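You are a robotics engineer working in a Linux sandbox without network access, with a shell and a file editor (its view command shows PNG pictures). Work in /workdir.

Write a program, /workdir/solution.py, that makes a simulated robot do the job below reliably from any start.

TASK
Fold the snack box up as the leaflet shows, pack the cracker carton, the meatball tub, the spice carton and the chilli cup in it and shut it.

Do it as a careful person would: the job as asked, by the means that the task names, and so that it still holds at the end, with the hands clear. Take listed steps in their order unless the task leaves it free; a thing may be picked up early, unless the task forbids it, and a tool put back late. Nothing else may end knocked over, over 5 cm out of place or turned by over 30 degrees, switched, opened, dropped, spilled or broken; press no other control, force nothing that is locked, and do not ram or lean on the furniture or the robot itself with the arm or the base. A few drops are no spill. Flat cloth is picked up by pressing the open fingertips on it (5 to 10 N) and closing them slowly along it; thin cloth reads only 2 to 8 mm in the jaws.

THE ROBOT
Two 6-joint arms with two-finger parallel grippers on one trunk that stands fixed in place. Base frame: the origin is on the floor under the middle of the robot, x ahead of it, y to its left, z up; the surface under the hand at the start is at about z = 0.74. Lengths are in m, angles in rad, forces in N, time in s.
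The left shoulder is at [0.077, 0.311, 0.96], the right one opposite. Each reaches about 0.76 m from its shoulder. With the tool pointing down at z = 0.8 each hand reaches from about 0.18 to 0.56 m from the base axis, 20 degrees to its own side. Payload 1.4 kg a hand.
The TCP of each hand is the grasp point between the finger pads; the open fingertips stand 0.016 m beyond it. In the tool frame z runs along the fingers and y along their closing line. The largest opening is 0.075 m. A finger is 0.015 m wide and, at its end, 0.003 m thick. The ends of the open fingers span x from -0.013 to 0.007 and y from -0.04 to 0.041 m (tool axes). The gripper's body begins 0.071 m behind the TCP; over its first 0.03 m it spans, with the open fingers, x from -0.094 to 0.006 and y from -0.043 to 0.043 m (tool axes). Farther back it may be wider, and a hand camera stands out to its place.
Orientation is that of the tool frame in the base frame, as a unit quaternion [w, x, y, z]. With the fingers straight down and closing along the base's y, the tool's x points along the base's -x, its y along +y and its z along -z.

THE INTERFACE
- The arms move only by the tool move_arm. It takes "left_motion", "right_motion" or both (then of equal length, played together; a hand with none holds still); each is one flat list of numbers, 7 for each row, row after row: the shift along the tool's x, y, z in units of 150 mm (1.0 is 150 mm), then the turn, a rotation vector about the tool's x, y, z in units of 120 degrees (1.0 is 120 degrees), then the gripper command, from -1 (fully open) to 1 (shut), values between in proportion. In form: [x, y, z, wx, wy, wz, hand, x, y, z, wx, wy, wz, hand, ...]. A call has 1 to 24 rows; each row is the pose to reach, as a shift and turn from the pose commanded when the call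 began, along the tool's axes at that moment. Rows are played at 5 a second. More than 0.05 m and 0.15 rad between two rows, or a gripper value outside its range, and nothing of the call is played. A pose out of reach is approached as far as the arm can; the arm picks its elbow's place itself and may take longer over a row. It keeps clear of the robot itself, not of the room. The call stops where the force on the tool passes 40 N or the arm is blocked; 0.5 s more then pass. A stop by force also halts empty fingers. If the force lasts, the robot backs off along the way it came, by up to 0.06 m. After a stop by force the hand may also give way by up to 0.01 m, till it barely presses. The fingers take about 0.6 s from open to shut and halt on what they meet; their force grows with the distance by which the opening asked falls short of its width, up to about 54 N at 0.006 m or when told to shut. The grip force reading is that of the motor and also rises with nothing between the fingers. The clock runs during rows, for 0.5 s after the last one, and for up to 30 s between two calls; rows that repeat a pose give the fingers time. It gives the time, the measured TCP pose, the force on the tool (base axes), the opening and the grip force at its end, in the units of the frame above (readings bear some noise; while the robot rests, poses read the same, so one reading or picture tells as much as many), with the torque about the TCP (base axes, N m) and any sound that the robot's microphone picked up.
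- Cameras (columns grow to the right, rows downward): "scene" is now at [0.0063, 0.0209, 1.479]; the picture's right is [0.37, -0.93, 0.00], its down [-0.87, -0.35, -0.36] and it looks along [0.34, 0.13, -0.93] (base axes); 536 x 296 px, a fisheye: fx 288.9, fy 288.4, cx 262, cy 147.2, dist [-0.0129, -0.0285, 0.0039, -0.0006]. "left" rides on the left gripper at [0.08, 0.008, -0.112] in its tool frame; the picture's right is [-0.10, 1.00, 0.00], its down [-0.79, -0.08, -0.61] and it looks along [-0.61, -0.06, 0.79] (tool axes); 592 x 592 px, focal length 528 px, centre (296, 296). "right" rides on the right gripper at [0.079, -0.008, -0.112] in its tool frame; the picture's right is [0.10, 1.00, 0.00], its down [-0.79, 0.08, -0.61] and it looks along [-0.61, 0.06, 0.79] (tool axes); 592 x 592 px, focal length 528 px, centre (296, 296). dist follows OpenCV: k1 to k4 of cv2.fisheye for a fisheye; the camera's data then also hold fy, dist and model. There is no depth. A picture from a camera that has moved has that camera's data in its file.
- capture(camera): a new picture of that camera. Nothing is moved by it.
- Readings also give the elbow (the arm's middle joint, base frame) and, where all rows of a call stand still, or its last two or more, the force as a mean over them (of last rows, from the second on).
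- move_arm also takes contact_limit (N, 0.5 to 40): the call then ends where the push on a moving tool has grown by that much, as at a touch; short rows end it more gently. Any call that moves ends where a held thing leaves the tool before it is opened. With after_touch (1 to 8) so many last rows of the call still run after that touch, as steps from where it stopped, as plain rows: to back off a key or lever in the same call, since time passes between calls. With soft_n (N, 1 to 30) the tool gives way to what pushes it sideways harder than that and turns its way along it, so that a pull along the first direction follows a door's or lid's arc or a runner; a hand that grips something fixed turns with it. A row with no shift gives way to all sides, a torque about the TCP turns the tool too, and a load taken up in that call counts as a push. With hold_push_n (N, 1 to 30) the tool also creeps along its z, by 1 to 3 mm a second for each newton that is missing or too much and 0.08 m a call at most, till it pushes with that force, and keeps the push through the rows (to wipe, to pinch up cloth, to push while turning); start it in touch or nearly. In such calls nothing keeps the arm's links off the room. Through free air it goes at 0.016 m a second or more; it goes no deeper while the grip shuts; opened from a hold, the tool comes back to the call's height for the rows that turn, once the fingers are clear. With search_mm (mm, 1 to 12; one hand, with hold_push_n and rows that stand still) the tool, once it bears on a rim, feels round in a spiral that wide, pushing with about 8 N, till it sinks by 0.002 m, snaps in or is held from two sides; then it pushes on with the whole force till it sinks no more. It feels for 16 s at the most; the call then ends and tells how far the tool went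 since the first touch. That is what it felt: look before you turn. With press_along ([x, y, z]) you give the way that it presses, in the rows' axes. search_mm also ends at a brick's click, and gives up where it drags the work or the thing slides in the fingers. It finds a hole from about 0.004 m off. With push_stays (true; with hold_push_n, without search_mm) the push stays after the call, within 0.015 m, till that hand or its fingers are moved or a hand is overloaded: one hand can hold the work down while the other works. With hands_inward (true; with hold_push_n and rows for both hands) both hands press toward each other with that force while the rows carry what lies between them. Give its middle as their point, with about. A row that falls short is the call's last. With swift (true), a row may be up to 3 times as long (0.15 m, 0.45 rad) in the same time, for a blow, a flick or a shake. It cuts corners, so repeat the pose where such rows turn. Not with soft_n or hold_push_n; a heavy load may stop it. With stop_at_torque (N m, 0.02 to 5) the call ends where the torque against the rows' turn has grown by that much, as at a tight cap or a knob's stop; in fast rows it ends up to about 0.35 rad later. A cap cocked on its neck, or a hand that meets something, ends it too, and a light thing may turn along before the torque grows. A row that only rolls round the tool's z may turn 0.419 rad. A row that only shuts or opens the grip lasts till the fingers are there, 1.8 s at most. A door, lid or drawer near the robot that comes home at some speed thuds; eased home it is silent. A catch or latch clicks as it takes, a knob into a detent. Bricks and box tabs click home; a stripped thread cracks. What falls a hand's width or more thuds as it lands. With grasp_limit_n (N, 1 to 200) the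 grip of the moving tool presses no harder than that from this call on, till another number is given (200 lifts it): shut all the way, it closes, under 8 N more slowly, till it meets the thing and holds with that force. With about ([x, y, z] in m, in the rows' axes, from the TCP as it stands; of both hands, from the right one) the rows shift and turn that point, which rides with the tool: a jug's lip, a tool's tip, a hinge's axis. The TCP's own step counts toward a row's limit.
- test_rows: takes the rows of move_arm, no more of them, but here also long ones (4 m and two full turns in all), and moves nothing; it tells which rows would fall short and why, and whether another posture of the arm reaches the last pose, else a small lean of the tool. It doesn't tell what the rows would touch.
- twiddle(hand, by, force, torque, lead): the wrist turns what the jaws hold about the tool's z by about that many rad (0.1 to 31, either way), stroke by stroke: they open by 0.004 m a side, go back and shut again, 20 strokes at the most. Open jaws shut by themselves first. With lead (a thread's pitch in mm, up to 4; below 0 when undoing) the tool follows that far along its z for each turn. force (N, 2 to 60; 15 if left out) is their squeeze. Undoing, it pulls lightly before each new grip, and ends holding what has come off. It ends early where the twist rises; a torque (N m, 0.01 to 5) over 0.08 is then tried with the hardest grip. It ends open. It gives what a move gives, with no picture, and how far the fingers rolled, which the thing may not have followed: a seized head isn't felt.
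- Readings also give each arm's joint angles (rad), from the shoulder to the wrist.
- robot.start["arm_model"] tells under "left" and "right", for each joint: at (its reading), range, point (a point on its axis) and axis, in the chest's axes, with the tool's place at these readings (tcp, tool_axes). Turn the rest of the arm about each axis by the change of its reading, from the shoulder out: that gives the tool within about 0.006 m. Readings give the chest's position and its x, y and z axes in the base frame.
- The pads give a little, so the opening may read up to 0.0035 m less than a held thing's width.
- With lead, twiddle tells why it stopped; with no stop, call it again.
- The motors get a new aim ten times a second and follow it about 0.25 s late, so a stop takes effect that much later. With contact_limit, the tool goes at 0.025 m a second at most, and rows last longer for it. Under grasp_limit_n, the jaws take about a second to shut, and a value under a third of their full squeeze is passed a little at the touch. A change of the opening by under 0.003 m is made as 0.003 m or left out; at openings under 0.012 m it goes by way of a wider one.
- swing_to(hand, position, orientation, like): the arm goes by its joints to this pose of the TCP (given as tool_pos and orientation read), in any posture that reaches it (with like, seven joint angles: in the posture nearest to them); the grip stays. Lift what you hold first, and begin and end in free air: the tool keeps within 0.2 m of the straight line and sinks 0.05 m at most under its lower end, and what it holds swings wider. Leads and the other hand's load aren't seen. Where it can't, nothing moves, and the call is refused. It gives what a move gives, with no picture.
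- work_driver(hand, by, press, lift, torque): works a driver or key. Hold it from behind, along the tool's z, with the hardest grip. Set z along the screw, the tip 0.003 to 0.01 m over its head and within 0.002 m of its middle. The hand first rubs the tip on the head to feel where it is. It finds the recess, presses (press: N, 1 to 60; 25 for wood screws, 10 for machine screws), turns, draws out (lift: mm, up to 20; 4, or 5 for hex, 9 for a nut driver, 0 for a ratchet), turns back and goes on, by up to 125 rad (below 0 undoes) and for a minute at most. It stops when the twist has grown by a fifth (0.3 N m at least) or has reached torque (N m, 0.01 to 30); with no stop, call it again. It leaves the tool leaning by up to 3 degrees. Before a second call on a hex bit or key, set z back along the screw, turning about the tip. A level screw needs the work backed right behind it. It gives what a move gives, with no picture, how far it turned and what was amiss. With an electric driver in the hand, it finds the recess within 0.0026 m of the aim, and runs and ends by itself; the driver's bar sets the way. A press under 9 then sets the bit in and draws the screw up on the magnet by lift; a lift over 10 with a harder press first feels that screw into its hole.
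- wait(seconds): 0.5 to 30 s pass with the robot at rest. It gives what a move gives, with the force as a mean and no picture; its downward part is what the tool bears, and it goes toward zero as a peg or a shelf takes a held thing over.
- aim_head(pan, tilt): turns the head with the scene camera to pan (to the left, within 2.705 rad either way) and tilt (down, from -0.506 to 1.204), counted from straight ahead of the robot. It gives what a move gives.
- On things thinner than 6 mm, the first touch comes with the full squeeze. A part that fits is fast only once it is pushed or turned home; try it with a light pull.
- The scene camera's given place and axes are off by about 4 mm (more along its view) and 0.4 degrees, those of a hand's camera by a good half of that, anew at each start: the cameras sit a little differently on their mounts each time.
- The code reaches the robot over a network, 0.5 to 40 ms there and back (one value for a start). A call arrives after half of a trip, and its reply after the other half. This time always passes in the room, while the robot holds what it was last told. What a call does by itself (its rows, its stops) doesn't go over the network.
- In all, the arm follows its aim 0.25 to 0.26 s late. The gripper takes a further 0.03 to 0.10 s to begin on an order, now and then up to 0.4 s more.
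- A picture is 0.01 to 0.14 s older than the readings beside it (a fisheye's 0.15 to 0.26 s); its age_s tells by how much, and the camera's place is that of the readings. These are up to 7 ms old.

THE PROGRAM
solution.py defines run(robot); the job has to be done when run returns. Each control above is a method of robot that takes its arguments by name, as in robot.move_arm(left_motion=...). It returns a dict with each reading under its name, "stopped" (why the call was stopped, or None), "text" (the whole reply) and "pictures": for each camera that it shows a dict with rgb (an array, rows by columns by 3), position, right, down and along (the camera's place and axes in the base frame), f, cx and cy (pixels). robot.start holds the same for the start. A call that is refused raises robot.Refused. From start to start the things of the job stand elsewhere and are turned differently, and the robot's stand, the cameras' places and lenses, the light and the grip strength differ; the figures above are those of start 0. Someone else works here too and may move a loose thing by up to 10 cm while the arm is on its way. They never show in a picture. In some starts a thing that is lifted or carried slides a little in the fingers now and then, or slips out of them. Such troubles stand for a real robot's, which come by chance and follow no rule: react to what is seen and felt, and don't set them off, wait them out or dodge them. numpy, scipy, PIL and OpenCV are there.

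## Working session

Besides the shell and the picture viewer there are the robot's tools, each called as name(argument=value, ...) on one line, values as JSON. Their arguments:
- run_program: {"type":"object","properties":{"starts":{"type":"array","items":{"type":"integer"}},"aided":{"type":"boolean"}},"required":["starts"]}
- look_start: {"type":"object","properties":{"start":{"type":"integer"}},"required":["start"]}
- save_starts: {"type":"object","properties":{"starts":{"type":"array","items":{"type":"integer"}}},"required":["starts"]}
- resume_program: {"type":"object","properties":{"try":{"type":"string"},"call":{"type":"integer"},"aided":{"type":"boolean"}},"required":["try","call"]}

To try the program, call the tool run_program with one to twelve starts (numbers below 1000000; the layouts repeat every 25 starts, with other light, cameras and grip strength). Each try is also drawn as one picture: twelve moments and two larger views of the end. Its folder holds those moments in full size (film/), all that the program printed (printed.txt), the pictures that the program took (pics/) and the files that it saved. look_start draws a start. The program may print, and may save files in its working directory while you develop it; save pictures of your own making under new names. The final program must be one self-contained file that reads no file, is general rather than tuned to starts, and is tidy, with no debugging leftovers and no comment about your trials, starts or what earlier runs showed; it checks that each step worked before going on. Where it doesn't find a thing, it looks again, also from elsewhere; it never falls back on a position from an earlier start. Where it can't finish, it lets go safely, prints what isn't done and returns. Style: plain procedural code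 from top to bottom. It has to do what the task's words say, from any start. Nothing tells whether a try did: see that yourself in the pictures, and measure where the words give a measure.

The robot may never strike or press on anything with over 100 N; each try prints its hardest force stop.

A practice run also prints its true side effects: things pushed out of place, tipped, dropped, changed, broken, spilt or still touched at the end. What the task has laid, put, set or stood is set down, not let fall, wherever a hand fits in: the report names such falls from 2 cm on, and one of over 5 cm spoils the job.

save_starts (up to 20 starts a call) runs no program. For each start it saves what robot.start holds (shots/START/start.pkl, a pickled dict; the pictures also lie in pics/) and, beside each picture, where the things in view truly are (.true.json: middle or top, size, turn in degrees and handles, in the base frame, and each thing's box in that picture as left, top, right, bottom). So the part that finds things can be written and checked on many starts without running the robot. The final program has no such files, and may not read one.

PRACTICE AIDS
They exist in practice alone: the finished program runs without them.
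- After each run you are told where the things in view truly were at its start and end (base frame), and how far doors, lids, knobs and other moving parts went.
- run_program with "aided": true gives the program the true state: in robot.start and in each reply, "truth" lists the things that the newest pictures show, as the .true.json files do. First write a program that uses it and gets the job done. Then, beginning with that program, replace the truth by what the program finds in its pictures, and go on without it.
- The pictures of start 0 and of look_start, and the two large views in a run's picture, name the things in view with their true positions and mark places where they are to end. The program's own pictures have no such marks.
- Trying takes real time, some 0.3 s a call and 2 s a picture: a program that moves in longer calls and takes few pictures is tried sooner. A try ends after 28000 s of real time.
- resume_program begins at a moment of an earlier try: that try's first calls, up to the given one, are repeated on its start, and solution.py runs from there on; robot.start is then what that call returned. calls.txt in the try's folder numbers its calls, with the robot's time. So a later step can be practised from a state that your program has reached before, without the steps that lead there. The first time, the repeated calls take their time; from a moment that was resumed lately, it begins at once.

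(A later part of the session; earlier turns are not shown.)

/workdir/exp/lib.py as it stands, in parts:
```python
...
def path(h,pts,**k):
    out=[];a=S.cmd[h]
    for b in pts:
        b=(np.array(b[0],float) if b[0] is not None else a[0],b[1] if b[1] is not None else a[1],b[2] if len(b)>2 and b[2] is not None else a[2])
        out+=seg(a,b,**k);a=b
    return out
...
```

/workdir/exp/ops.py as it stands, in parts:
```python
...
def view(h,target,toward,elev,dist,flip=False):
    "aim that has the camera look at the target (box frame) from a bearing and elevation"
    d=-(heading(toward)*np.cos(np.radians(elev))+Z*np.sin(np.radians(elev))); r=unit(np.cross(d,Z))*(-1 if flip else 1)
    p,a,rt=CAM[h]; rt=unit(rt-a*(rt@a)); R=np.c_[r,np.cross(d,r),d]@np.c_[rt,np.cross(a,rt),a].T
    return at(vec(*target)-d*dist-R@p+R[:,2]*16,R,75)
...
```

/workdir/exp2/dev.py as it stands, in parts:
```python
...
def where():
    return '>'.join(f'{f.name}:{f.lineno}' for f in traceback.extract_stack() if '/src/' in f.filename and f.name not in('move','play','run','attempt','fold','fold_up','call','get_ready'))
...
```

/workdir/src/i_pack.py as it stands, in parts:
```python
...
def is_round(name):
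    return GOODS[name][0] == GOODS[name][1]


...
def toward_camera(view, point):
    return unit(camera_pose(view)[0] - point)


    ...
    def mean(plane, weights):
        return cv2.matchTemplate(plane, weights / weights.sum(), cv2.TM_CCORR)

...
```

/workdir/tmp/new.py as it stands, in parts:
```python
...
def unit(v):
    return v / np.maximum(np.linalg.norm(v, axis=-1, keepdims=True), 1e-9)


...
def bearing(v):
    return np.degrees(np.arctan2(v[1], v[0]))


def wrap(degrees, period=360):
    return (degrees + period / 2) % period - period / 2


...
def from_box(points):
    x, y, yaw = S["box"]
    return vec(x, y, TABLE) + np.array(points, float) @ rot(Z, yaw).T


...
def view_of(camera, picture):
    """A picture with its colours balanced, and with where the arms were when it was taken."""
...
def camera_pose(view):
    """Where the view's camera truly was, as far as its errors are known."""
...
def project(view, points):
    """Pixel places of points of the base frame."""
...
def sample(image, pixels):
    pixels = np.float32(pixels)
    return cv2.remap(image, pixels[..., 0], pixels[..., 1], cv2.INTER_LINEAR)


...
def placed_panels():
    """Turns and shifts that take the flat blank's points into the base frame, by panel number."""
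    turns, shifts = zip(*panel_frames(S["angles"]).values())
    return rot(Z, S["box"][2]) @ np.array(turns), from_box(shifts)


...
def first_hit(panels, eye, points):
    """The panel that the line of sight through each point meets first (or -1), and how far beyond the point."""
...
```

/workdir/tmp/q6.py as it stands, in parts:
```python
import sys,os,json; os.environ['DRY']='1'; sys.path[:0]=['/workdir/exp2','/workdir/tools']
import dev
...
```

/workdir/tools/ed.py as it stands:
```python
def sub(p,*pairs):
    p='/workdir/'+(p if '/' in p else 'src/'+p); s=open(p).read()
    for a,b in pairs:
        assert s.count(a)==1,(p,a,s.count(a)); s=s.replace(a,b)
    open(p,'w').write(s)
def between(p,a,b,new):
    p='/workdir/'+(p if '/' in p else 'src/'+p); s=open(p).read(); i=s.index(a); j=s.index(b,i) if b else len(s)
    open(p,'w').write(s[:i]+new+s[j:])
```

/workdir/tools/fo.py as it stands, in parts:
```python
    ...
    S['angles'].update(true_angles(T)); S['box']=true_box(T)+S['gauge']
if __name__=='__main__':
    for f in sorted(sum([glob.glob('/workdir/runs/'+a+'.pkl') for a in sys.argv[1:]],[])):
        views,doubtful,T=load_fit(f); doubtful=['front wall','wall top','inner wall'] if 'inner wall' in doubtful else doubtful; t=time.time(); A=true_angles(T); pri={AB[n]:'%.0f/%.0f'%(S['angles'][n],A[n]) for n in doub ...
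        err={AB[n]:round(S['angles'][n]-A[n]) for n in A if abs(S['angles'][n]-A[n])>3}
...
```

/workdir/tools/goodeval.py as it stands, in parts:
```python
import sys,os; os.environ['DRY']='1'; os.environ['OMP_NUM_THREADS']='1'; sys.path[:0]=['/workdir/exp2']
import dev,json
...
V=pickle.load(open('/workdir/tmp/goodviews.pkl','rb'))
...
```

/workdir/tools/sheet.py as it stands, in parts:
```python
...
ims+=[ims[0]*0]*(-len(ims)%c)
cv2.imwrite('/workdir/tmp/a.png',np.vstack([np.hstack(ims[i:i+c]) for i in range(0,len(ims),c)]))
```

```bash
cd /workdir; for d in runs/128_*; do echo == $d; grep -E "CASE|RESULT|fit |plan|trouble|>>|FAIL|END" $d/log.txt | cut -c1-150; done
```

```text
== runs/128_start15
CASE 0 59 cracker carton stack at [436. 132. 785.] tilt 0
76 fit err [ 1.2 -2.7 -0.8] tilt 0/0 toward 0 [0.74, 0.74, 0.82, 0.78]
  plan span 66 tool [ 15.   5. -99.] -> [ 31.  -0. -95.] left tilt 9 margins 0.00 0.00 0.00 2s
RESULT cra stack tilt 0 z45 -> OK tilt 0 z21 rounds 1 135s
CASE 1 107 spice carton edge at [549. 121. 762.] tilt 5
116 fit err [ 0.3 -4.9 -2.2] tilt 3/5 toward -134 [0.67, 0.68, 0.72, 0.78]
RESULT spi edge tilt 5 z22 -> OK tilt 5 z22 rounds 1 64s
CASE 2 133 spice carton side at [420. 184. 775.] tilt 90
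210 fit none 4
RESULT spi side tilt 90 z35 -> LOST tilt 90 z35 rounds 1 473s
CASE 3 253 chilli cup stack at [515. 208. 787.] tilt 0
272 fit none 4
RESULT chi stack tilt 0 z47 -> LOST tilt 0 z47 rounds 1 313s
CASE 4 395 cracker carton stack at [582. 204. 773.] tilt 90
413 fit none 4
450 fit none 4
494 fit none 4
RESULT cra stack tilt 90 z33 -> LOST tilt 90 z33 rounds 1 659s
CASE skip spice carton side
CASE skip spice carton stack
CASE skip cracker carton side
END 530 t=1534 real 2042s  box 413 -307 y-23 z0 t0
== runs/128_start18
CASE 0 59 cracker carton edge at [451.  77. 763.] tilt 4
69 fit err [0.3 0.4 1.4] tilt 6/4 toward 0 [0.78, 0.7, 0.72, 0.84]
RESULT cra edge tilt 4 z23 -> OK tilt 4 z23 rounds 1 71s
CASE 1 85 spice carton side at [480. -33. 766.] tilt 94
96 fit err [ 1.9 -1.5 13.3] tilt 100/94 toward -148 [0.58, 0.62, 0.0, 0.0]
  trouble the spice carton lies where the hand can't take it
111 fit err [ 2.2 -0.3 11.6] tilt 100/94 toward -147 [0.61, 0.61, 0.4, 0.54]
  trouble the spice carton lies where the hand can't take it
122 fit none 4
147 fit none 4
232 fit none 4
RESULT spi side tilt 94 z26 -> LOST tilt 94 z26 rounds 3 747s
CASE 2 254 chilli cup side at [591.  89. 770.] tilt 81
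263 fit none 4
294 fit err [2.3 1.7 1.4] tilt 77/81 toward -176 [0.68, 0.69, 0.43, 0.57]
  plan span 44 tool [ 53.   1. -85.] -> [ -0. -59. -81.] left tilt 9 margins 0.00 0.00 0.00 4s
RESULT chi side tilt 81 z30 -> OK tilt 0 z21 rounds 1 166s
CASE 3 324 cracker carton side at [472.  42. 782.] tilt 90
RESULT cra side tilt 90 z42 -> LOST tilt 90 z42 rounds 1 483s
CASE skip cracker carton edge
CASE skip spice carton side
CASE 6 447 chilli cup side at [572.  91. 770.] tilt 81
515 fit none 4
RESULT chi side tilt 81 z30 -> LOST tilt 81 z30 rounds 1 329s
CASE skip cracker carton stack
END 561 t=1618 real 2157s  box 496 -228 y-13 z1 t0
== runs/128_start2
CASE 0 58 meatball tub stack at [462. 345. 786.] tilt 0
82 fit err [ 3.3 -3.6 -0.6] tilt 7/0 toward 128 [0.66, 0.74, 0.84, 0.56]
  plan span 56 tool [  -2.    4. -100.] -> [ -8.  14. -99.] left tilt 0 margins 0.00 0.00 0.00 3s
RESULT mea stack tilt 0 z46 -> OK tilt 0 z22 rounds 1 107s
CASE 1 114 meatball tub side at [454. 294. 775.] tilt 82
RESULT mea side tilt 82 z35 -> LOST tilt 82 z35 rounds 1 297s
CASE upset failed chilli cup side the jaws did not close on the chilli cup
CASE 3 242 cracker carton stack at [375. 340. 770.] tilt 102
276 fit none 4
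284 fit err [-16.7   3.1   2. ] tilt 14/102 toward -81 [0.54, 0.58, 0.41, 0.43]
  plan span 44 tool [ -8.   9. -99.] -> [ -0. -16. -99.] left tilt 0 margins 0.00 0.00 0.00 2s
  trouble the jaws did not close on the cracker carton
RESULT cra stack tilt 102 z30 -> LOST tilt 180 z12 rounds 2 708s
CASE skip meatball tub side
CASE 5 418 spice carton stack at [455. 325. 800.] tilt 51
427 fit none 4
438 fit err [ 1.2 -4.3  3. ] tilt 55/51 toward 93 [0.66, 0.68, 0.66, 0.73]
  plan span 36 tool [  -2.   -2. -100.] -> [ 35.  61. -71.] left tilt 9 margins 0.00 0.00 0.00 2s
RESULT spi stack tilt 51 z60 -> OK tilt 0 z20 rounds 1 165s
CASE 6 482 spice carton side at [536. 278. 775.] tilt 90
548 fit none 4
595 fit none 4
RESULT spi side tilt 90 z35 -> LOST tilt 90 z35 rounds 1 540s
CASE skip cracker carton side
END 602 t=1674 real 2232s  box 458 -87 y12 z0 t0
== runs/128_start22
CASE skip cracker carton side
CASE skip spice carton side
CASE skip chilli cup side
CASE 3 71 chilli cup stack at [526. 185. 785.] tilt 0
90 fit err [-2.4  0.3  2.5] tilt 2/0 toward -86 [0.84, 0.84, 0.88, 0.83]
  plan span 44 tool [  8. -55. -83.] -> [ 35. -61. -71.] left tilt 9 margins 0.00 -0.02 0.00 3s
RESULT chi stack tilt 0 z45 -> OK tilt 0 z21 rounds 1 94s
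CASE skip cracker carton side
CASE skip spice carton side
CASE 6 126 chilli cup stack at [501. 189. 785.] tilt 0
155 fit err [-2.  -9.3 -5.5] tilt 32/0 toward 88 [0.59, 0.59, 0.08, 0.23]
  plan span 44 tool [ 24.  18. -95.] -> [ 29.  51. -81.] left tilt 9 margins 0.00 -0.03 0.00 6s
RESULT chi stack tilt 0 z45 -> OK tilt 0 z21 rounds 1 124s
CASE 7 189 cracker carton side at [471. 218. 773.] tilt 89
206 fit err [-7.7  3.  24.7] tilt 97/89 toward 106 [0.6, 0.59, 0.55, 0.56]
  plan span 66 tool [ 17. -77. -61.] -> [ 15.  27. -95.] left tilt 27 margins 0.00 0.00 0.00 2s
  trouble the jaws did not close on the cracker carton
RESULT cra side tilt 89 z33 -> LOST tilt 90 z31 rounds 2 625s
END 325 t=885 real 1214s  box 485 -117 y-13 z0 t0
== runs/128_start5
CASE 0 60 meatball tub side at [589. 355. 775.] tilt 82
75 fit err [ 2.3 -6.6  3.4] tilt 79/82 toward 122 [0.62, 0.59, 0.6, 0.65]
  plan span 56 tool [ 25. -51. -82.] -> [ 35.  61. -71.] left tilt 0 margins 0.00 0.00 0.00 3s
RESULT mea side tilt 82 z35 -> OK tilt 0 z22 rounds 1 99s
CASE 1 105 spice carton edge at [520. 407. 760.] tilt 21
118 fit err [ 0.1 -4.8 -0.4] tilt 22/21 toward 77 [0.8, 0.74, 0.69, 0.62]
  plan span 36 tool [  -2.   -7. -100.] -> [ 15.  27. -95.] left tilt 0 margins 0.00 0.00 0.00 5s
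RESULT spi edge tilt 21 z20 -> OK tilt 0 z20 rounds 1 118s
CASE 2 147 spice carton side at [556. 204. 767.] tilt 90
RESULT spi side tilt 90 z27 -> LOST tilt 90 z27 rounds 1 432s
CASE 3 266 chilli cup side at [498.  64. 761.] tilt 81
RESULT chi side tilt 81 z21 -> LOST tilt 81 z21 rounds 1 273s
CASE 4 386 meatball tub side at [538. 358. 775.] tilt 82
RESULT mea side tilt 82 z35 -> LOST tilt 82 z35 rounds 1 274s
CASE skip meatball tub side
CASE skip chilli cup side
  >> 505 take_along:332>set_down:306 left hand out of reach, approached as far as the arm can: row 3 (row 3: the arm would meet the robot's body; s
CASE upset failed cracker carton stack the left arm stopped: out of reach
  >> 508 free_hands:28>let_go:81 heard: thud
END 510 t=1277 real 1548s  box 527 -183 y-29 z0 t0
== runs/128_start9
CASE 0 60 meatball tub side at [408. 368. 775.] tilt 82
RESULT mea side tilt 82 z35 -> LOST tilt 82 z35 rounds 1 276s
CASE skip meatball tub side
CASE 2 173 chilli cup stack at [476. 231. 783.] tilt 0
185 fit err [-0.3 -1.5  0.6] tilt 1/0 toward 81 [0.88, 0.9, 0.8, 0.89]
  plan span 44 tool [  -0.   -2. -100.] -> [   0.    0. -100.] left tilt 0 margins 0.00 0.00 0.00 4s
RESULT chi stack tilt 0 z43 -> OK tilt 0 z21 rounds 1 73s
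CASE 3 224 cracker carton side at [453. 144. 773.] tilt 81
RESULT cra side tilt 81 z33 -> LOST tilt 81 z33 rounds 1 483s
CASE skip meatball tub side
CASE 5 345 spice carton edge at [386. 310. 763.] tilt 5
355 fit err [-0.1 -1.9 -0.3] tilt 4/5 toward 29 [0.82, 0.84, 0.73, 0.69]
RESULT spi edge tilt 5 z23 -> OK tilt 5 z23 rounds 1 61s
CASE 6 370 chilli cup stack at [461. 133. 806.] tilt 8
414 fit none 3
RESULT chi stack tilt 8 z66 -> LOST tilt 81 z21 rounds 1 290s
CASE skip cracker carton side
END 500 t=1254 real 1554s  box 341 -143 y15 z1 t0
```

```bash
cd /workdir && cat > tools/rec.py <<'E'
import sys,os; os.environ['DRY']='1'; os.environ['OMP_NUM_THREADS']='1'; sys.path[:0]=['/workdir/exp2']
import dev
from dev import *
cv2.setNumThreads(1)
def records(runs):
    out=[]
    for d in sorted(sum([glob.glob('/workdir/runs/%s*'%r) for r in runs],[])):
        if os.path.exists(d+'/rec.pkl'): out+=[(d.split('/')[-1],*r) for r in pickle.load(open(d+'/rec.pkl','rb'))]
    return out
def load(r):
    run,n,case,pv,s,reply,T=r; S.update(copy.deepcopy(s)); S['reply']=reply
    return view_of('left',dict(pv['picture'],rgb=cv2.imdecode(pv['picture']['rgb'],1)))
def centre(r):
    t=r[6][r[2][1]]; return vec(*t['centre'])*1000+vec(*r[4]['gauge'][:2],0)
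def crop(view,c,k=110,size=50):
    place,axes=camera_pose(view); ray=unit(c-place); right=unit(np.cross(ray,Z)); down=np.cross(ray,right)
    g=(np.moveaxis(np.mgrid[:k,:k],0,-1)/k*2-1)*size
    return np.uint8(sample(view['rgb'],project(view,c+g[...,:1]*down+g[...,1:]*right)).clip(0,255))[...,::-1].copy()
if __name__=='__main__':
    R=records(sys.argv[1:]); cases={}
    for r in R: cases.setdefault((r[0],r[2]),[]).append(r)
    rows=[]
    for (run,case),rs in cases.items():
        if rs[0][6][case[1]]['tilt']<60: continue
        ims=[]
        for r in rs[:14]:
            v=load(r); c=centre(r); im=crop(v,c); ray=toward_camera(v,c)
            cv2.putText(im,'%.0f/%.0f'%(bearing(ray),np.degrees(np.arcsin(ray[2]))),(2,106),0,.4,(255,255,0),1); ims.append(im)
        cv2.putText(ims[0],run[9:]+':%d'%case[0],(2,12),0,.45,(0,0,255),2)
        rows.append(np.hstack(ims+[ims[0]*0]*(14-len(ims))))
    cv2.imwrite('/workdir/tmp/a.png',np.vstack(rows))
E
python3 tools/rec.py 128
```

```text
(no output)
```

View /workdir/tmp/a.png

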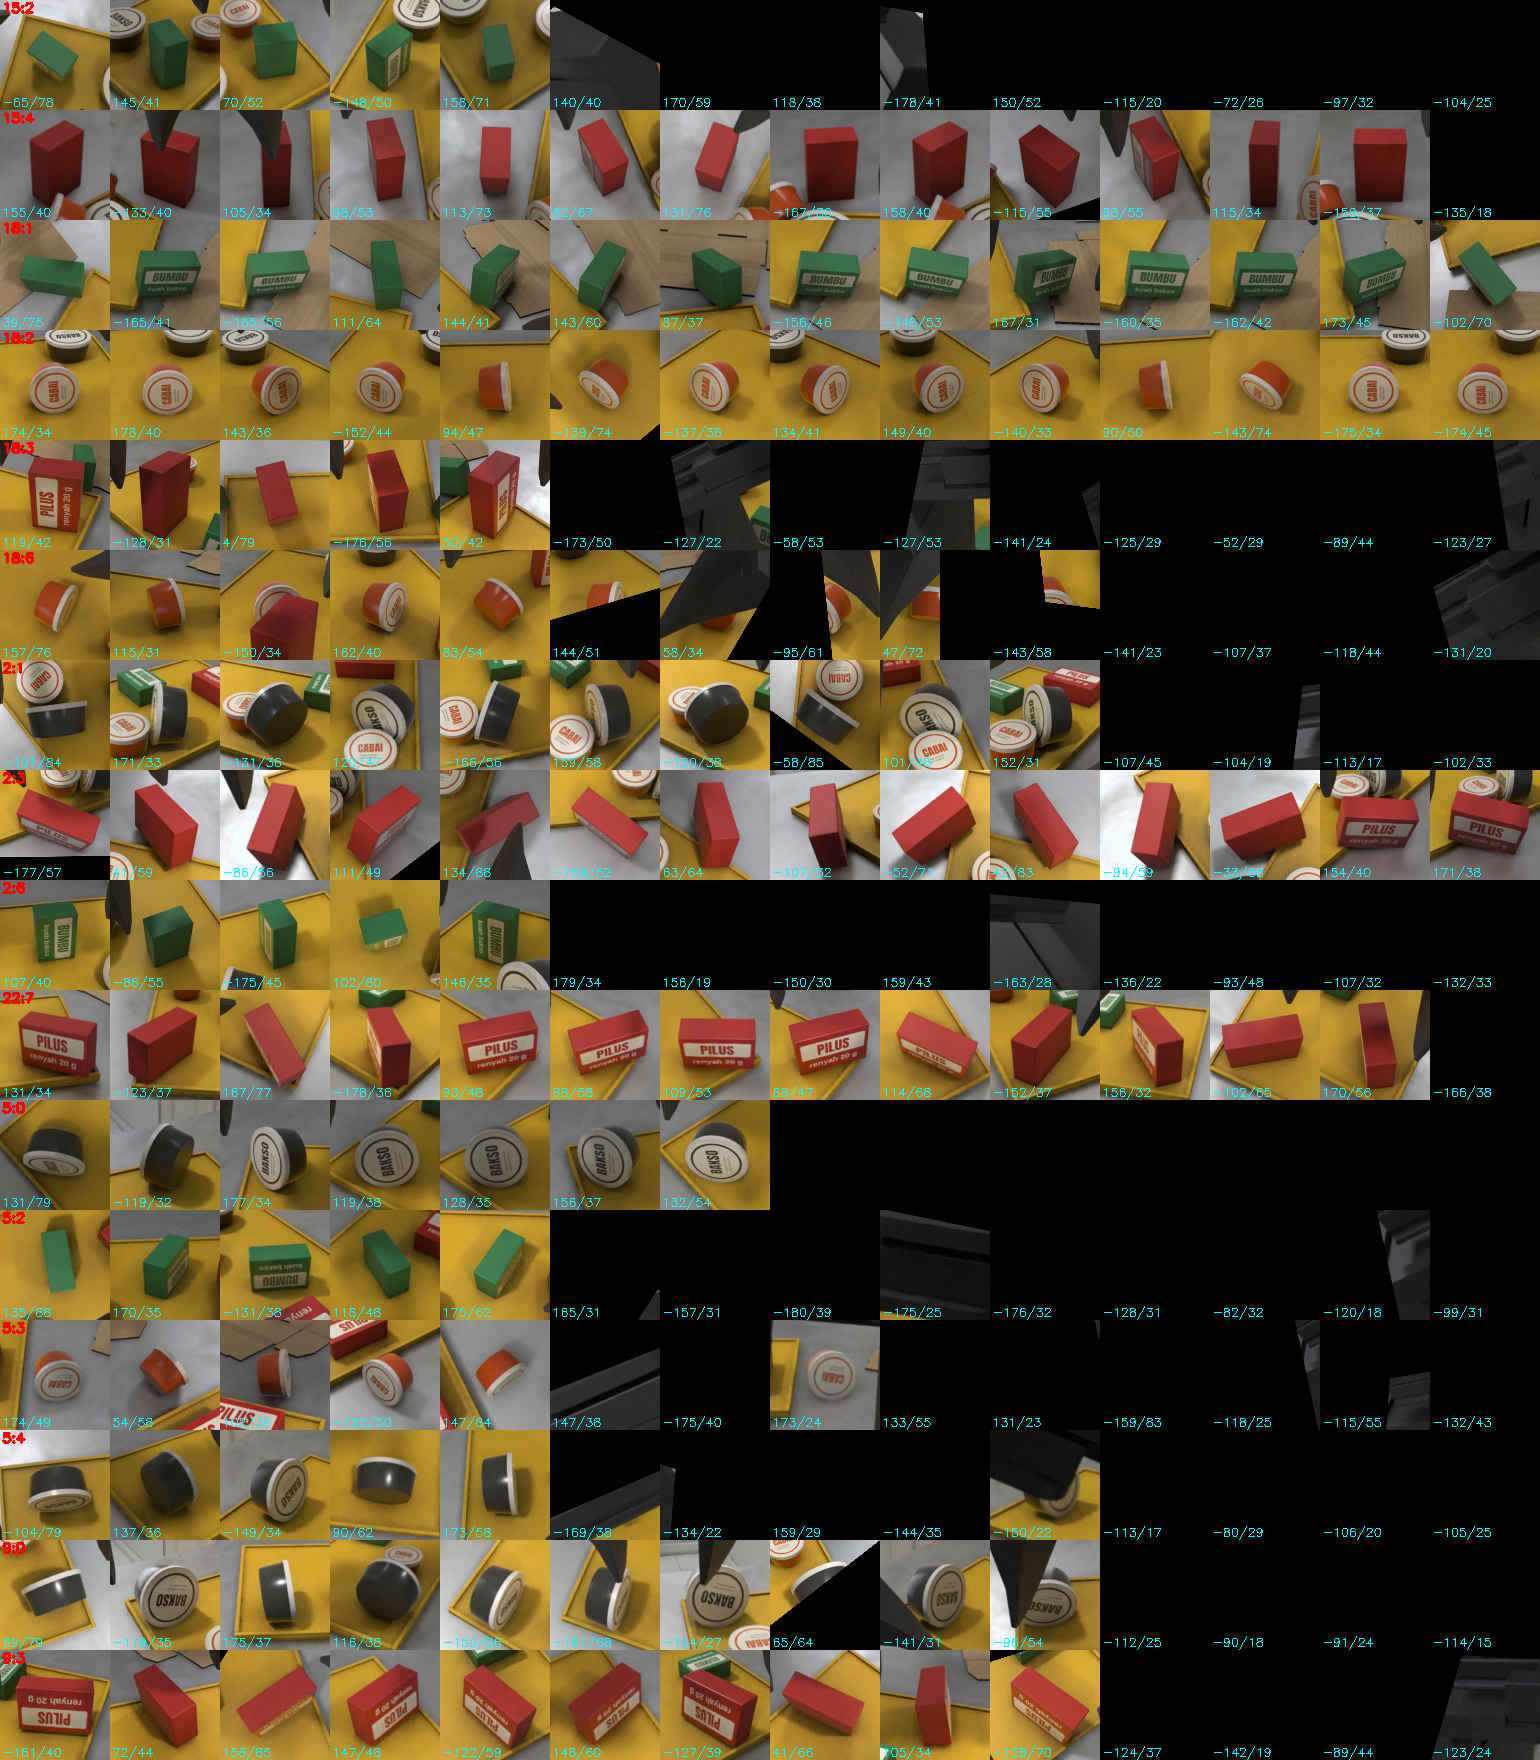

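```bash
cd /workdir && cat > tools/hsv.py <<'E'
import sys; sys.path[:0]=['/workdir/tools']
from goodeval import *
import rec
rng=np.random.default_rng(0); P={k:[] for k in [*GOODS,'lid','board','card','table']}
for v in V[::2]:
    view=load(v); hsv=cv2.cvtColor(view['rgb'],cv2.COLOR_RGB2HSV); ref=np.percentile(hsv[...,2][view['clear']>0],70); hsv[...,2]/=ref
    def add(k,p):
        px=project(view,p)[None]; ok=sample(view['clear'],px)[0]>0; h=cv2.remap(hsv,*np.float32(px).transpose(2,0,1),cv2.INTER_NEAREST)[0]; P[k].append(h[ok])
    g=vec(*S.get('gauge',vec(0,0,0))[:2],0)
    for name,t in v[5].items():
        if t['tilt']>3 or t['foot_top_z'][0]<0.746: continue
        c=vec(*t['centre'])*1000+g; l,w,h=GOODS[name][:3]; ray=toward_camera(view,c)
        if is_round(name):
            if ray[2]<0.85: n=unit(ray*[1,1,0]); add(name,np.array([c+rot(Z,a)@n*(w/2-3)-2*Z for a in(-25,0,25)]))
            add('lid',c+h/2*Z+CIRCLE*w*0.33)
        else:
            F=rot(Z,t['yaw'])
            for n,d in((F[:,0],l),(-F[:,0],l),(F[:,1],w),(-F[:,1],w)):
                if n@ray>0.45: add(name,np.array([c+n*d/2+np.cross(n,Z)*a for a in(-8,0,8)]))
            add(name,np.array([c+F@vec(a,-0.05*w-4,h/2) for a in(-0.42*l,0.42*l)]))
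    add('board',np.c_[(S['board']*.85+S['board'].mean(0)*.15),[749]*4]); add('card',from_box(vec([0,0,3],[0,-100,15],[0,60,3],[70,0,3],[0,78,53])))
    add('table',from_box(vec([0,130,0],[130,0,0],[130,130,0],[-120,60,0])))
for k,x in P.items():
    x=np.vstack(x); x[:,0]=wrap(x[:,0]); print(k[:7].ljust(8),len(x),*[np.round(np.percentile(x[:,i],(3,10,50,90,97))*(1,100,100)[i]).astype(int) for i in range(3)])
E
python3 tools/hsv.py
```

```text
cracker  227 [-8 -1  3 12 15] [18 33 73 86 88] [ 54  59  88 113 127]
meatbal  130 [38 40 42 43 44] [66 73 80 88 92] [22 23 29 39 56]
spice c  475 [ 81  87 107 137 138] [16 37 53 60 64] [27 31 48 78 96]
chilli   250 [22 23 29 35 37] [ 32  93  97  99 100] [43 50 61 74 83]
lid      1927 [10 19 40 46 53] [ 5  8 12 33 58] [ 72  90 113 126 138]
board    326 [37 41 43 44 46] [ 9 66 74 77 79] [ 72  89 102 117 126]
card     767 [ 32  32  33  35 100] [31 36 38 43 48] [ 39  53  81 108 119]
table    355 [-152 -144    6   51  111] [ 0  1  3 46 75] [ 39  56  88 120 132]
```

```bash
cd /workdir && cat > tools/mask1.py <<'E'
import sys; sys.path[:0]=['/workdir/tools']
from rec import *
SH={"cracker carton":((-20,0.3,0.2),(13,1,9)),"meatball tub":((-60,0,0),(300,1,0.47)),"spice carton":((65,0.25,0),(175,1,9)),"chilli cup":((11,0.6,0.3),(36,1,9))}
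def masks(view,name):
    hsv=cv2.cvtColor(view['rgb'],cv2.COLOR_RGB2HSV); hsv[...,2]/=np.percentile(hsv[...,2][view['clear']>0],70); hsv[...,0]=(hsv[...,0]+60)%360-60
    ink=cv2.inRange(hsv,*SH[name])>0
    cream=(hsv[...,1]<0.6)&(hsv[...,2]>0.55)&~ink
    return ink,cream
R=records(sys.argv[1:]); cases={}
for r in R: cases.setdefault((r[0],r[2]),[]).append(r)
rows=[]
for (run,case),rs in cases.items():
    if rs[0][6][case[1]]['tilt']<60: continue
    ims=[]
    for r in rs[:5]:
        v=load(r); c=centre(r); ims.append(crop(v,c,100,70)); i,w=masks(v,case[1]); k=v['clear']>0
        v['rgb']=np.float32(np.dstack([i&k,w&k,~k])*[255,150,120]); ims.append(crop(v,c,100,70))
    rows.append(np.hstack(ims+[ims[0]*0]*(10-len(ims))))
rows+=[rows[0]*0]*(len(rows)%2)
cv2.imwrite('/workdir/tmp/a.png',np.hstack([np.vstack(rows[::2]),np.vstack(rows[1::2])]))
E
python3 tools/mask1.py 128
```

```text
(no output)
```

View /workdir/tmp/a.png

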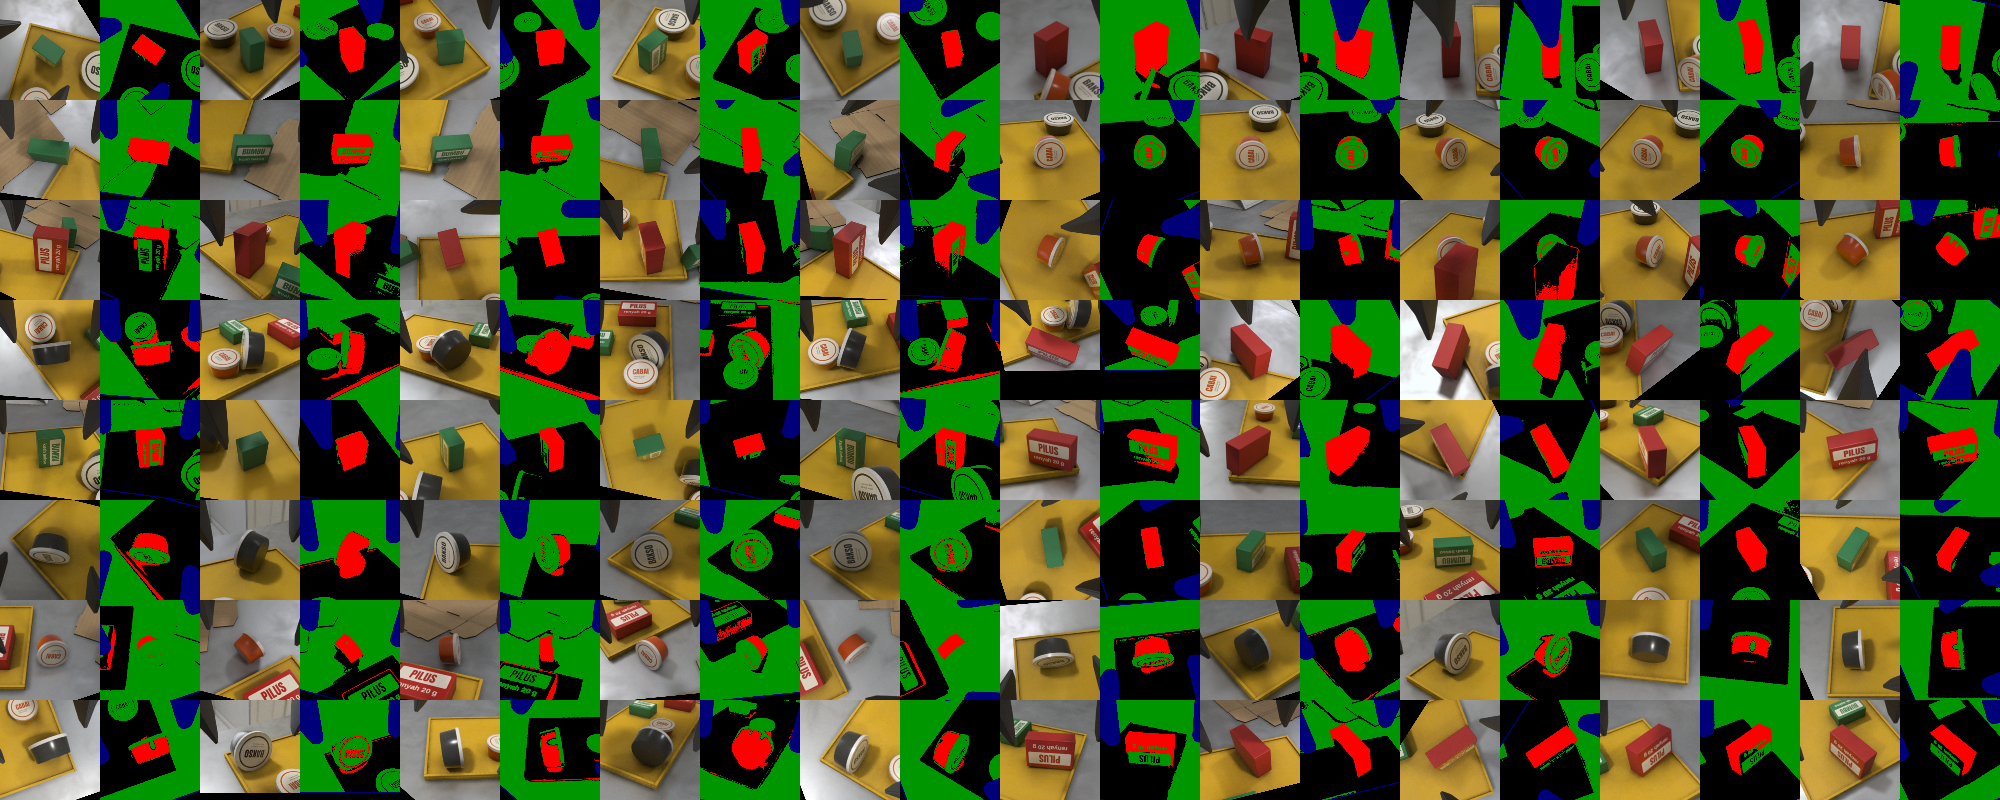

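```bash
cd /workdir && sed -n 110,200p src/d_see.py
```

```text
def rim_points():
    """Points along the panels' outlines: their panel, place, outward direction and whether the edge is a cut one."""
    rows = []
    for number, outline in [*enumerate(panel[3] for panel in PANELS.values()), *[(0, slot) for slot in SLOTS]]:
        for a, b in zip(vec(*outline), np.roll(outline, -1, 0)):
            length, (x, y) = np.linalg.norm(b - a), unit(b - a)
            for t in np.linspace(2, length - 2, int(length / 4)) * (length >= 8):
                rows.append([number, *(a + t * vec(x, y)), 0, -y, x, 0])
    numbers, places, outward = np.int32(rows)[:, 0], vec(*rows)[:, 1:4], vec(*rows)[:, 4:]
    return numbers, places, outward, panel_at(places + outward) < 0


BLANK = blank_map()
RIM_PANEL, RIM, RIM_OUT, RIM_CUT = rim_points()


def placed_panels():
    """Turns and shifts that take the flat blank's points into the base frame, by panel number."""
    turns, shifts = zip(*panel_frames(S["angles"]).values())
    return rot(Z, S["box"][2]) @ np.array(turns), from_box(shifts)


def placed(panels, numbers, points):
    return np.einsum("nij,nj->ni", panels[0][numbers], points) + panels[1][numbers]


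def first_hit(panels, eye, points):
    """The panel that the line of sight through each point meets first (or -1), and how far beyond the point."""
    turns, shifts = panels
    start = np.einsum("pi,pij->pj", eye - shifts, turns)[:, None]
    rays = unit(points - eye) @ turns
    far = (CARD * (start[..., 2] > CARD / 2) - start[..., 2]) / (rays[..., 2] + 1e-9)
    far[(far < 0) | (panel_at(start + far[..., None] * rays) != np.arange(len(turns))[:, None])] = np.inf
    return np.where(np.isinf(far.min(0)), -1, far.argmin(0)), far.min(0) - np.linalg.norm(points - eye, axis=1)


def card_edges(view):
    """The rim points that this view should show, and which of them show as a line rather than as the end of the card."""
    panels, eye = placed_panels(), camera_pose(view)[0]
    turns = panels[0][RIM_PANEL]
    local = np.einsum("ni,nij->nj", eye - panels[1][RIM_PANEL], turns) - RIM
    flat = RIM + CARD * Z * (local[:, 2:] > CARD / 2)
    points, out = placed(panels, RIM_PANEL, flat), np.einsum("nij,nj->ni", turns, RIM_OUT)
    pixels = project(view, points)
    along = unit(project(view, points + np.cross(out, turns[:, :, 2])) - pixels)
    normals = along[:, ::-1] * [1, -1]
    scale = ((project(view, points + out) - pixels) * normals).sum(1)
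    thick = abs(((project(view, points + CARD * turns[:, :, 2]) - pixels) * normals).sum(1))
    inward = out * (2.5 / np.maximum(abs(scale), 0.01))[:, None]
    inner, outer = (first_hit(panels, eye, points + s * inward)[0] for s in (-1, 1))
    bare, level = RIM_CUT & (first_hit(panels, eye, points)[1] > -3), turns[:, 2, 2] > 0.9
    fluted = bare & ((local * RIM_OUT).sum(1) > 0) & (thick > 1.5)
    apart = bare & (inner == RIM_PANEL) & (outer >= 0) & (abs((turns[:, :, 2] * panels[0][outer, :, 2]).sum(1)) < 0.8)
    line = (fluted | apart) & ~level
    flat[line & fluted, 2] = CARD / 2
    keep = (line | (inner == RIM_PANEL) & ((outer < 0) | fluted)) & (sample(view["clear"], pixels[None])[0] > 0)
    pixels = project(view, placed(panels, RIM_PANEL, flat))
    return np.flatnonzero(keep), flat[keep], pixels[keep], (normals * np.sign(scale)[:, None])[keep], line[keep]


def find_edges(view, pixels, normals, line, reach):
    """Where, within reach along each normal, the card's colour ends or a line lies, and whether it is plain enough."""
    if not len(pixels):
        return pixels, np.zeros(0, bool)
    offsets = np.arange(-reach - 2, reach + 2.1, 0.5)
    spots = pixels[:, None] + offsets[:, None] * normals[:, None]
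    warm, busy = (np.mean([sample(view[image], spots + aside * normals[:, None, ::-1] * [1, -1]) for aside in (-2, 0, 2)], axis=0)
                  for image in ("warm", "busy"))
    plain = np.where(line[:, None], busy[:, 3:-3] / 0.006, warm[:, 1:-5] - warm[:, 5:-1])
    peaks = (plain[:, 1:-1] >= plain[:, :-2]) & (plain[:, 1:-1] > plain[:, 2:])
    worth = peaks * np.minimum(plain[:, 1:-1], 0.7 * plain.max(1, keepdims=True)) / (1 + (offsets[4:-4] / reach)**2)
    rows, best = np.arange(len(pixels)), worth.argmax(1)
    before, peak, after = (plain[rows, best + i] for i in range(3))
    offset = offsets[4:-4][best] + 0.25 * np.clip((before - after) / np.minimum(before - 2 * peak + after, -1e-3), -2, 2)
    least = np.where(line, 1, np.maximum(5, 0.22 * warm[rows, best + 1]))
    return pixels + offset[:, None] * normals, peaks[rows, best] & (peak > least)


def misfit_of(view, rims, flat, spots, normals):
    return lambda: ((project(view, placed(placed_panels(), RIM_PANEL[rims], flat)) - spots) * normals).sum(1)


def rims_of(panels):
    return np.isin(RIM_PANEL, [list(PANELS).index(name) for name in panels])


def match_card(view, reach, panels=PANELS):
    """Pair the panels' expected edges with those in the picture; returns what tells how far they lie apart."""
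    rims, flat, pixels, normals, line = card_edges(view)
    spots, found = find_edges(view, pixels, normals, line, max(1.5, reach * (0.4 if view["camera"] == "scene" else 1)))
```

```bash
cd /workdir && cat > tmp/solid.py <<'E'
# between which hues, saturations and brightnesses each good's body shows
SHADES = {"cracker carton": ((-20, 0.3, 0.2), (17, 1, 9)), "meatball tub": ((-60, 0, 0), (300, 1, 0.45)),
          "spice carton": ((65, 0.25, 0), (175, 1, 9)), "chilli cup": ((11, 0.6, 0.3), (35, 1, 9))}


def skin(name):
    """Points all over a good, from its middle, their normals and whether they lie on its pale lid or label."""
    length, width, height = GOODS[name][:3]

    def beyond(x, y, z):
        tapered = np.hypot(x, y) - width / 2 + 0.15 * (height / 2 - z)
        side = tapered if is_round(name) else np.maximum(abs(x) - length / 2, abs(y) - width / 2)
        return np.maximum(side, abs(z) - height / 2)

    points = np.random.default_rng(0).uniform(-34, 34, (40000, 3))
    points = points[abs(beyond(*points.T)) < 0.5][:400]
    normals, (x, y, z) = unit(np.transpose([beyond(*(points + 0.1 * way).T) - beyond(*points.T) for way in (X, Y, Z)])), points.T
    label = (normals[:, 2] > 0.9) & (abs(x / length) < 0.45) & (abs(y / width - 0.16) < 0.21)
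    return points, normals, z > height / 2 - 4 if is_round(name) else label


def evidence(view, name):
    """How much each pixel speaks for the good's body and for its pale parts; what the robot or the box hides says nothing."""
    hsv, (eye, axes), lens = cv2.cvtColor(view["rgb"], cv2.COLOR_RGB2HSV), camera_pose(view), view["lens"]
    hsv[..., 0] = (hsv[..., 0] + 60) % 360 - 60
    hsv[..., 2] /= np.percentile(hsv[view["clear"] > 0, 2], 70)
    body = cv2.morphologyEx(cv2.inRange(hsv, *SHADES[name]) * view["clear"], cv2.MORPH_TOPHAT, np.ones((150, 150))) > 0
    pale = (hsv[..., 1] < 0.62) & (hsv[..., 2] > 0.5)
    rows, columns = np.mgrid[4:len(hsv):8, 4:hsv.shape[1]:8]
    rays = np.c_[columns.ravel() - lens["cx"], rows.ravel() - lens["cy"], [lens["f"]] * rows.size] @ axes.T
    free = first_hit(placed_panels(), eye, eye + rays * (TABLE + 20 - eye[2]) / np.minimum(rays[:, 2:], -1))[1] > 0
    shown = body | (view["clear"] * cv2.resize(np.uint8(free).reshape(rows.shape), body.shape[::-1]) > 0)
    return [cv2.GaussianBlur(np.float32(shown * image), (0, 0), 2)
            for image in (np.where(body, 1, -0.6), np.select([body, pale], [-0.2, 0.5], -0.7))]


def fit_solid(views, name, near, reach, count=1500):
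    """The middle and the axes with which a good, lying any way, best explains the views, and how well it does."""
    (points, normals, pale), chance = skin(name), np.random.default_rng(0)
    images, flips = [evidence(view, name) for view in views], Rotation.create_group("O").as_matrix()
    middles = vec(*near[:2], TABLE + 35) + chance.uniform(-1, 1, (count, 3)) * (reach, reach, 25)
    turns = Rotation.random(count, chance).as_matrix()
    for spread in np.geomspace(12, 0.6, 16):
        spots, facing, gains, areas = middles[:, None] + points @ turns.transpose(0, 2, 1), normals @ turns.transpose(0, 2, 1), 0, 0
        for view, (body, lid) in zip(views, images):
            pixels = project(view, spots)
            area = np.maximum(0, np.einsum("npi,ni->np", facing, unit(camera_pose(view)[0] - middles)))
            gains += (area * np.where(pale, sample(lid, pixels), sample(body, pixels))).sum(1)
            areas += area.sum(1)
        order = np.argsort(-gains)
        best = middles[order[0]], turns[order[0]], gains[order[0]] / areas[order[0]]
        parents = np.repeat(order[:count // 15], 15)
        middles = middles[parents] + chance.normal(0, spread, (count, 3))
        turns = Rotation.from_rotvec(chance.normal(0, spread / 35, (count, 3))).as_matrix() @ turns[parents]
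        turns[::4] = turns[::4] @ chance.choice(flips, len(turns[::4]))
    return best
E
cat > tools/solid1.py <<'E'
import sys; sys.path[:0]=['/workdir/tools']
from rec import *
import multiprocessing as mp
exec(open('/workdir/tmp/solid.py').read(),vars(dev))
R=records(sys.argv[1:]); cases={}
for r in R: cases.setdefault((r[0],r[2]),[]).append(r)
def job(key):
    rs=cases[key]; name=key[1][1]; c=centre(rs[0]); tilt=rs[0][6][name]['tilt']; t=time.time()
    rs=[r for r in rs if np.linalg.norm(centre(r)-c)<2]
    vs=[load(r) for r in rs[:5]]; rng=np.random.default_rng(len(rs))
    m,F,s=dev.fit_solid(vs[:3],name,c+rng.uniform(-60,60,3),100); o='%s %d %s t%3d | %.2f %3.0f'%(key[0][9:].rjust(2),key[1][0],name[:3],tilt,s,np.linalg.norm(m-c))
    m,F,s=dev.fit_solid(vs,name,m,30); o+=' | %.2f err %s tilt %.0f toward %.0f (%d views) %.0fs'%(s,m-c,np.degrees(np.arccos(F[2,2])),bearing(F[:,2]),len(vs),time.time()-t)
    P,N,pale=dev.skin(name); ims=[]
    for v in vs:
        im=v['rgb'].copy(); vis=N@F.T@toward_camera(v,m)>0
        for p,w in zip(project(v,m+P@F.T)[vis],pale[vis]): cv2.circle(im,tuple(int(x) for x in p),1,(0,0,255) if w else (0,255,255),-1)
        ims.append(crop(dict(v,rgb=im),c,100,55))
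    return o,np.hstack(ims+[ims[0]*0]*(5-len(ims)))
out=mp.Pool(2).map(job,list(cases),1)
print('\n'.join(o for o,_ in out)); rows=[im for _,im in out]; rows+=[rows[0]*0]*(-len(rows)%3)
cv2.imwrite('/workdir/tmp/a.png',np.hstack([np.vstack(rows[i::3]) for i in range(3)]))
E
python3 tools/solid1.py 128
```

```text
15 0 cra t  0 | 0.71   3 | 0.67 err [ 1.1 -2.6 -1. ] tilt 2 toward 19 (5 views) 7s
15 1 spi t  5 | 0.53   4 | 0.53 err [ 0.9 -4.8 -1. ] tilt 8 toward -155 (4 views) 6s
15 2 spi t 90 | 0.84   2 | 0.76 err [-1.2 -2.9 -0.8] tilt 91 toward -100 (5 views) 6s
15 3 chi t  0 | 0.43 183 | 0.43 err [105.  -65.3 -74.4] tilt 28 toward 156 (5 views) 7s
15 4 cra t 90 | 0.77   5 | 0.79 err [ 1.8 -3.4 -1.9] tilt 92 toward 19 (5 views) 6s
18 0 cra t  4 | 0.58   1 | 0.56 err [1.6 0.7 0.1] tilt 15 toward -69 (4 views) 6s
18 1 spi t 94 | 0.75   3 | 0.74 err [ 1.4 -0.2 -0. ] tilt 92 toward -151 (5 views) 6s
18 2 chi t 81 | 0.50 205 | 0.40 err [ 128.3 -115.1  -25.4] tilt 60 toward 148 (5 views) 7s
18 3 cra t 90 | 0.69   1 | 0.66 err [ 0.3  0.5 -0.3] tilt 89 toward 109 (5 views) 6s
18 6 chi t 81 | 0.30 115 | 0.28 err [-44.5 127.4 -44.7] tilt 31 toward -113 (5 views) 6s
 2 0 mea t  0 | 0.39 134 | 0.33 err [129.   18.9  -5.3] tilt 68 toward -176 (5 views) 6s
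 2 1 mea t 82 | 0.80   5 | 0.70 err [ 0.9 -3.1 -3.7] tilt 81 toward 85 (5 views) 6s
 2 3 cra t102 | 0.79   2 | 0.79 err [ 1.7 -1.9 -1.9] tilt 99 toward 163 (5 views) 6s
 2 5 spi t 51 | 0.58   6 | 0.61 err [ 2.7 -3.7 -0.9] tilt 53 toward 96 (5 views) 6s
 2 6 spi t 90 | 0.66   4 | 0.64 err [ 2.4 -2.4  0.8] tilt 90 toward 114 (5 views) 6s
22 3 chi t  0 | 0.52   2 | 0.47 err [-1.4  0.4  2.1] tilt 3 toward 175 (5 views) 6s
22 6 chi t  0 | 0.47   3 | 0.50 err [-1.   1.   2.1] tilt 1 toward -161 (5 views) 6s
22 7 cra t 89 | 0.72   2 | 0.67 err [-1.6  0.5  2.2] tilt 92 toward 107 (5 views) 6s
 5 0 mea t 82 | 0.48  72 | 0.41 err [  9.3  66.4 -29.8] tilt 35 toward -168 (5 views) 6s
 5 1 spi t 21 | 0.54  10 | 0.54 err [ 2.1 -5.9 -2. ] tilt 25 toward 99 (5 views) 6s
 5 2 spi t 90 | 0.56   4 | 0.64 err [ 1.6 -3.2 -2.9] tilt 93 toward -126 (5 views) 5s
 5 3 chi t 81 | 0.59   9 | 0.59 err [-2.2 -4.8  0.3] tilt 69 toward -176 (5 views) 6s
 5 4 mea t 82 | 0.41  88 | 0.40 err [ 33.7  63.1 -39.9] tilt 31 toward -179 (5 views) 6s
 9 0 mea t 82 | 0.39  73 | 0.39 err [-54.5   5.3 -51.9] tilt 13 toward 169 (5 views) 6s
 9 2 chi t  0 | 0.45 136 | 0.41 err [ 97.2 -66.8 -35.4] tilt 36 toward 127 (5 views) 6s
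 9 3 cra t 81 | 0.64   1 | 0.64 err [ 0.8 -0.2 -0.9] tilt 86 toward -169 (5 views) 6s
 9 5 spi t  5 | 0.56   3 | 0.54 err [-0.1 -2.1  0.7] tilt 3 toward 39 (4 views) 5s
 9 6 chi t  8 | 0.46  65 | 0.38 err [-18.8 -74.4 -54. ] tilt 19 toward 121 (5 views) 6s
```

```bash
cd /workdir && python3 - <<'E'
import sys; sys.path.insert(0,'/workdir/tools')
from ed import *
sub('tmp/solid.py',('np.select([body, pale], [-0.2, 0.5], -0.7)','np.select([body, pale], [-0.2, 0.1], -0.8)'),
('''        middles = middles[parents] + chance.normal(0, spread, (count, 3))
''','''        middles = np.maximum(middles[parents] + chance.normal(0, spread, (count, 3)), (-np.inf, -np.inf, TABLE + 10))
'''))
E
python3 tools/solid1.py 128 | grep -E "mea|chi"
```

```text
15 3 chi t  0 | 0.07  75 | 0.06 err [ 64.7  47.6 -30.2] tilt 35 toward -166 (5 views) 6s
18 2 chi t 81 | 0.10 144 | 0.07 err [167.7 -15.4  -1.9] tilt 66 toward 170 (5 views) 6s
18 6 chi t 81 | 0.32  90 | 0.25 err [-65.4 -49.9 -12.6] tilt 138 toward 64 (5 views) 6s
 2 0 mea t  0 | 0.12 249 | 0.06 err [173.3 -28.7 -17.1] tilt 67 toward 156 (5 views) 7s
 2 1 mea t 82 | 0.70   7 | 0.60 err [ 0.9 -3.1 -3.7] tilt 82 toward 84 (5 views) 6s
22 3 chi t  0 | 0.06 164 | 0.05 err [-16.9 167.9 -28.4] tilt 57 toward -99 (5 views) 7s
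22 6 chi t  0 | 0.07 101 | 0.04 err [-103.9   47.7  -30.6] tilt 39 toward -45 (5 views) 7s
 5 0 mea t 82 | 0.46   6 | 0.22 err [ 0.8 -4.1 -1.5] tilt 81 toward 120 (5 views) 6s
 5 3 chi t 81 | 0.44   3 | 0.40 err [-0.6 -3.9 -0.3] tilt 76 toward -173 (5 views) 6s
 5 4 mea t 82 | 0.44   6 | 0.43 err [ 1.1 -3.7 -3.8] tilt 83 toward -97 (5 views) 7s
 9 0 mea t 82 | 0.07 128 | 0.06 err [114.   75.9 -22.8] tilt 54 toward -164 (5 views) 7s
 9 2 chi t  0 | 0.07 145 | 0.07 err [ 98.3 -82.2 -33. ] tilt 38 toward 120 (5 views) 6s
 9 6 chi t  8 | 0.16  66 | 0.09 err [-15.5 -77.2 -55.5] tilt 16 toward 121 (5 views) 6s
```

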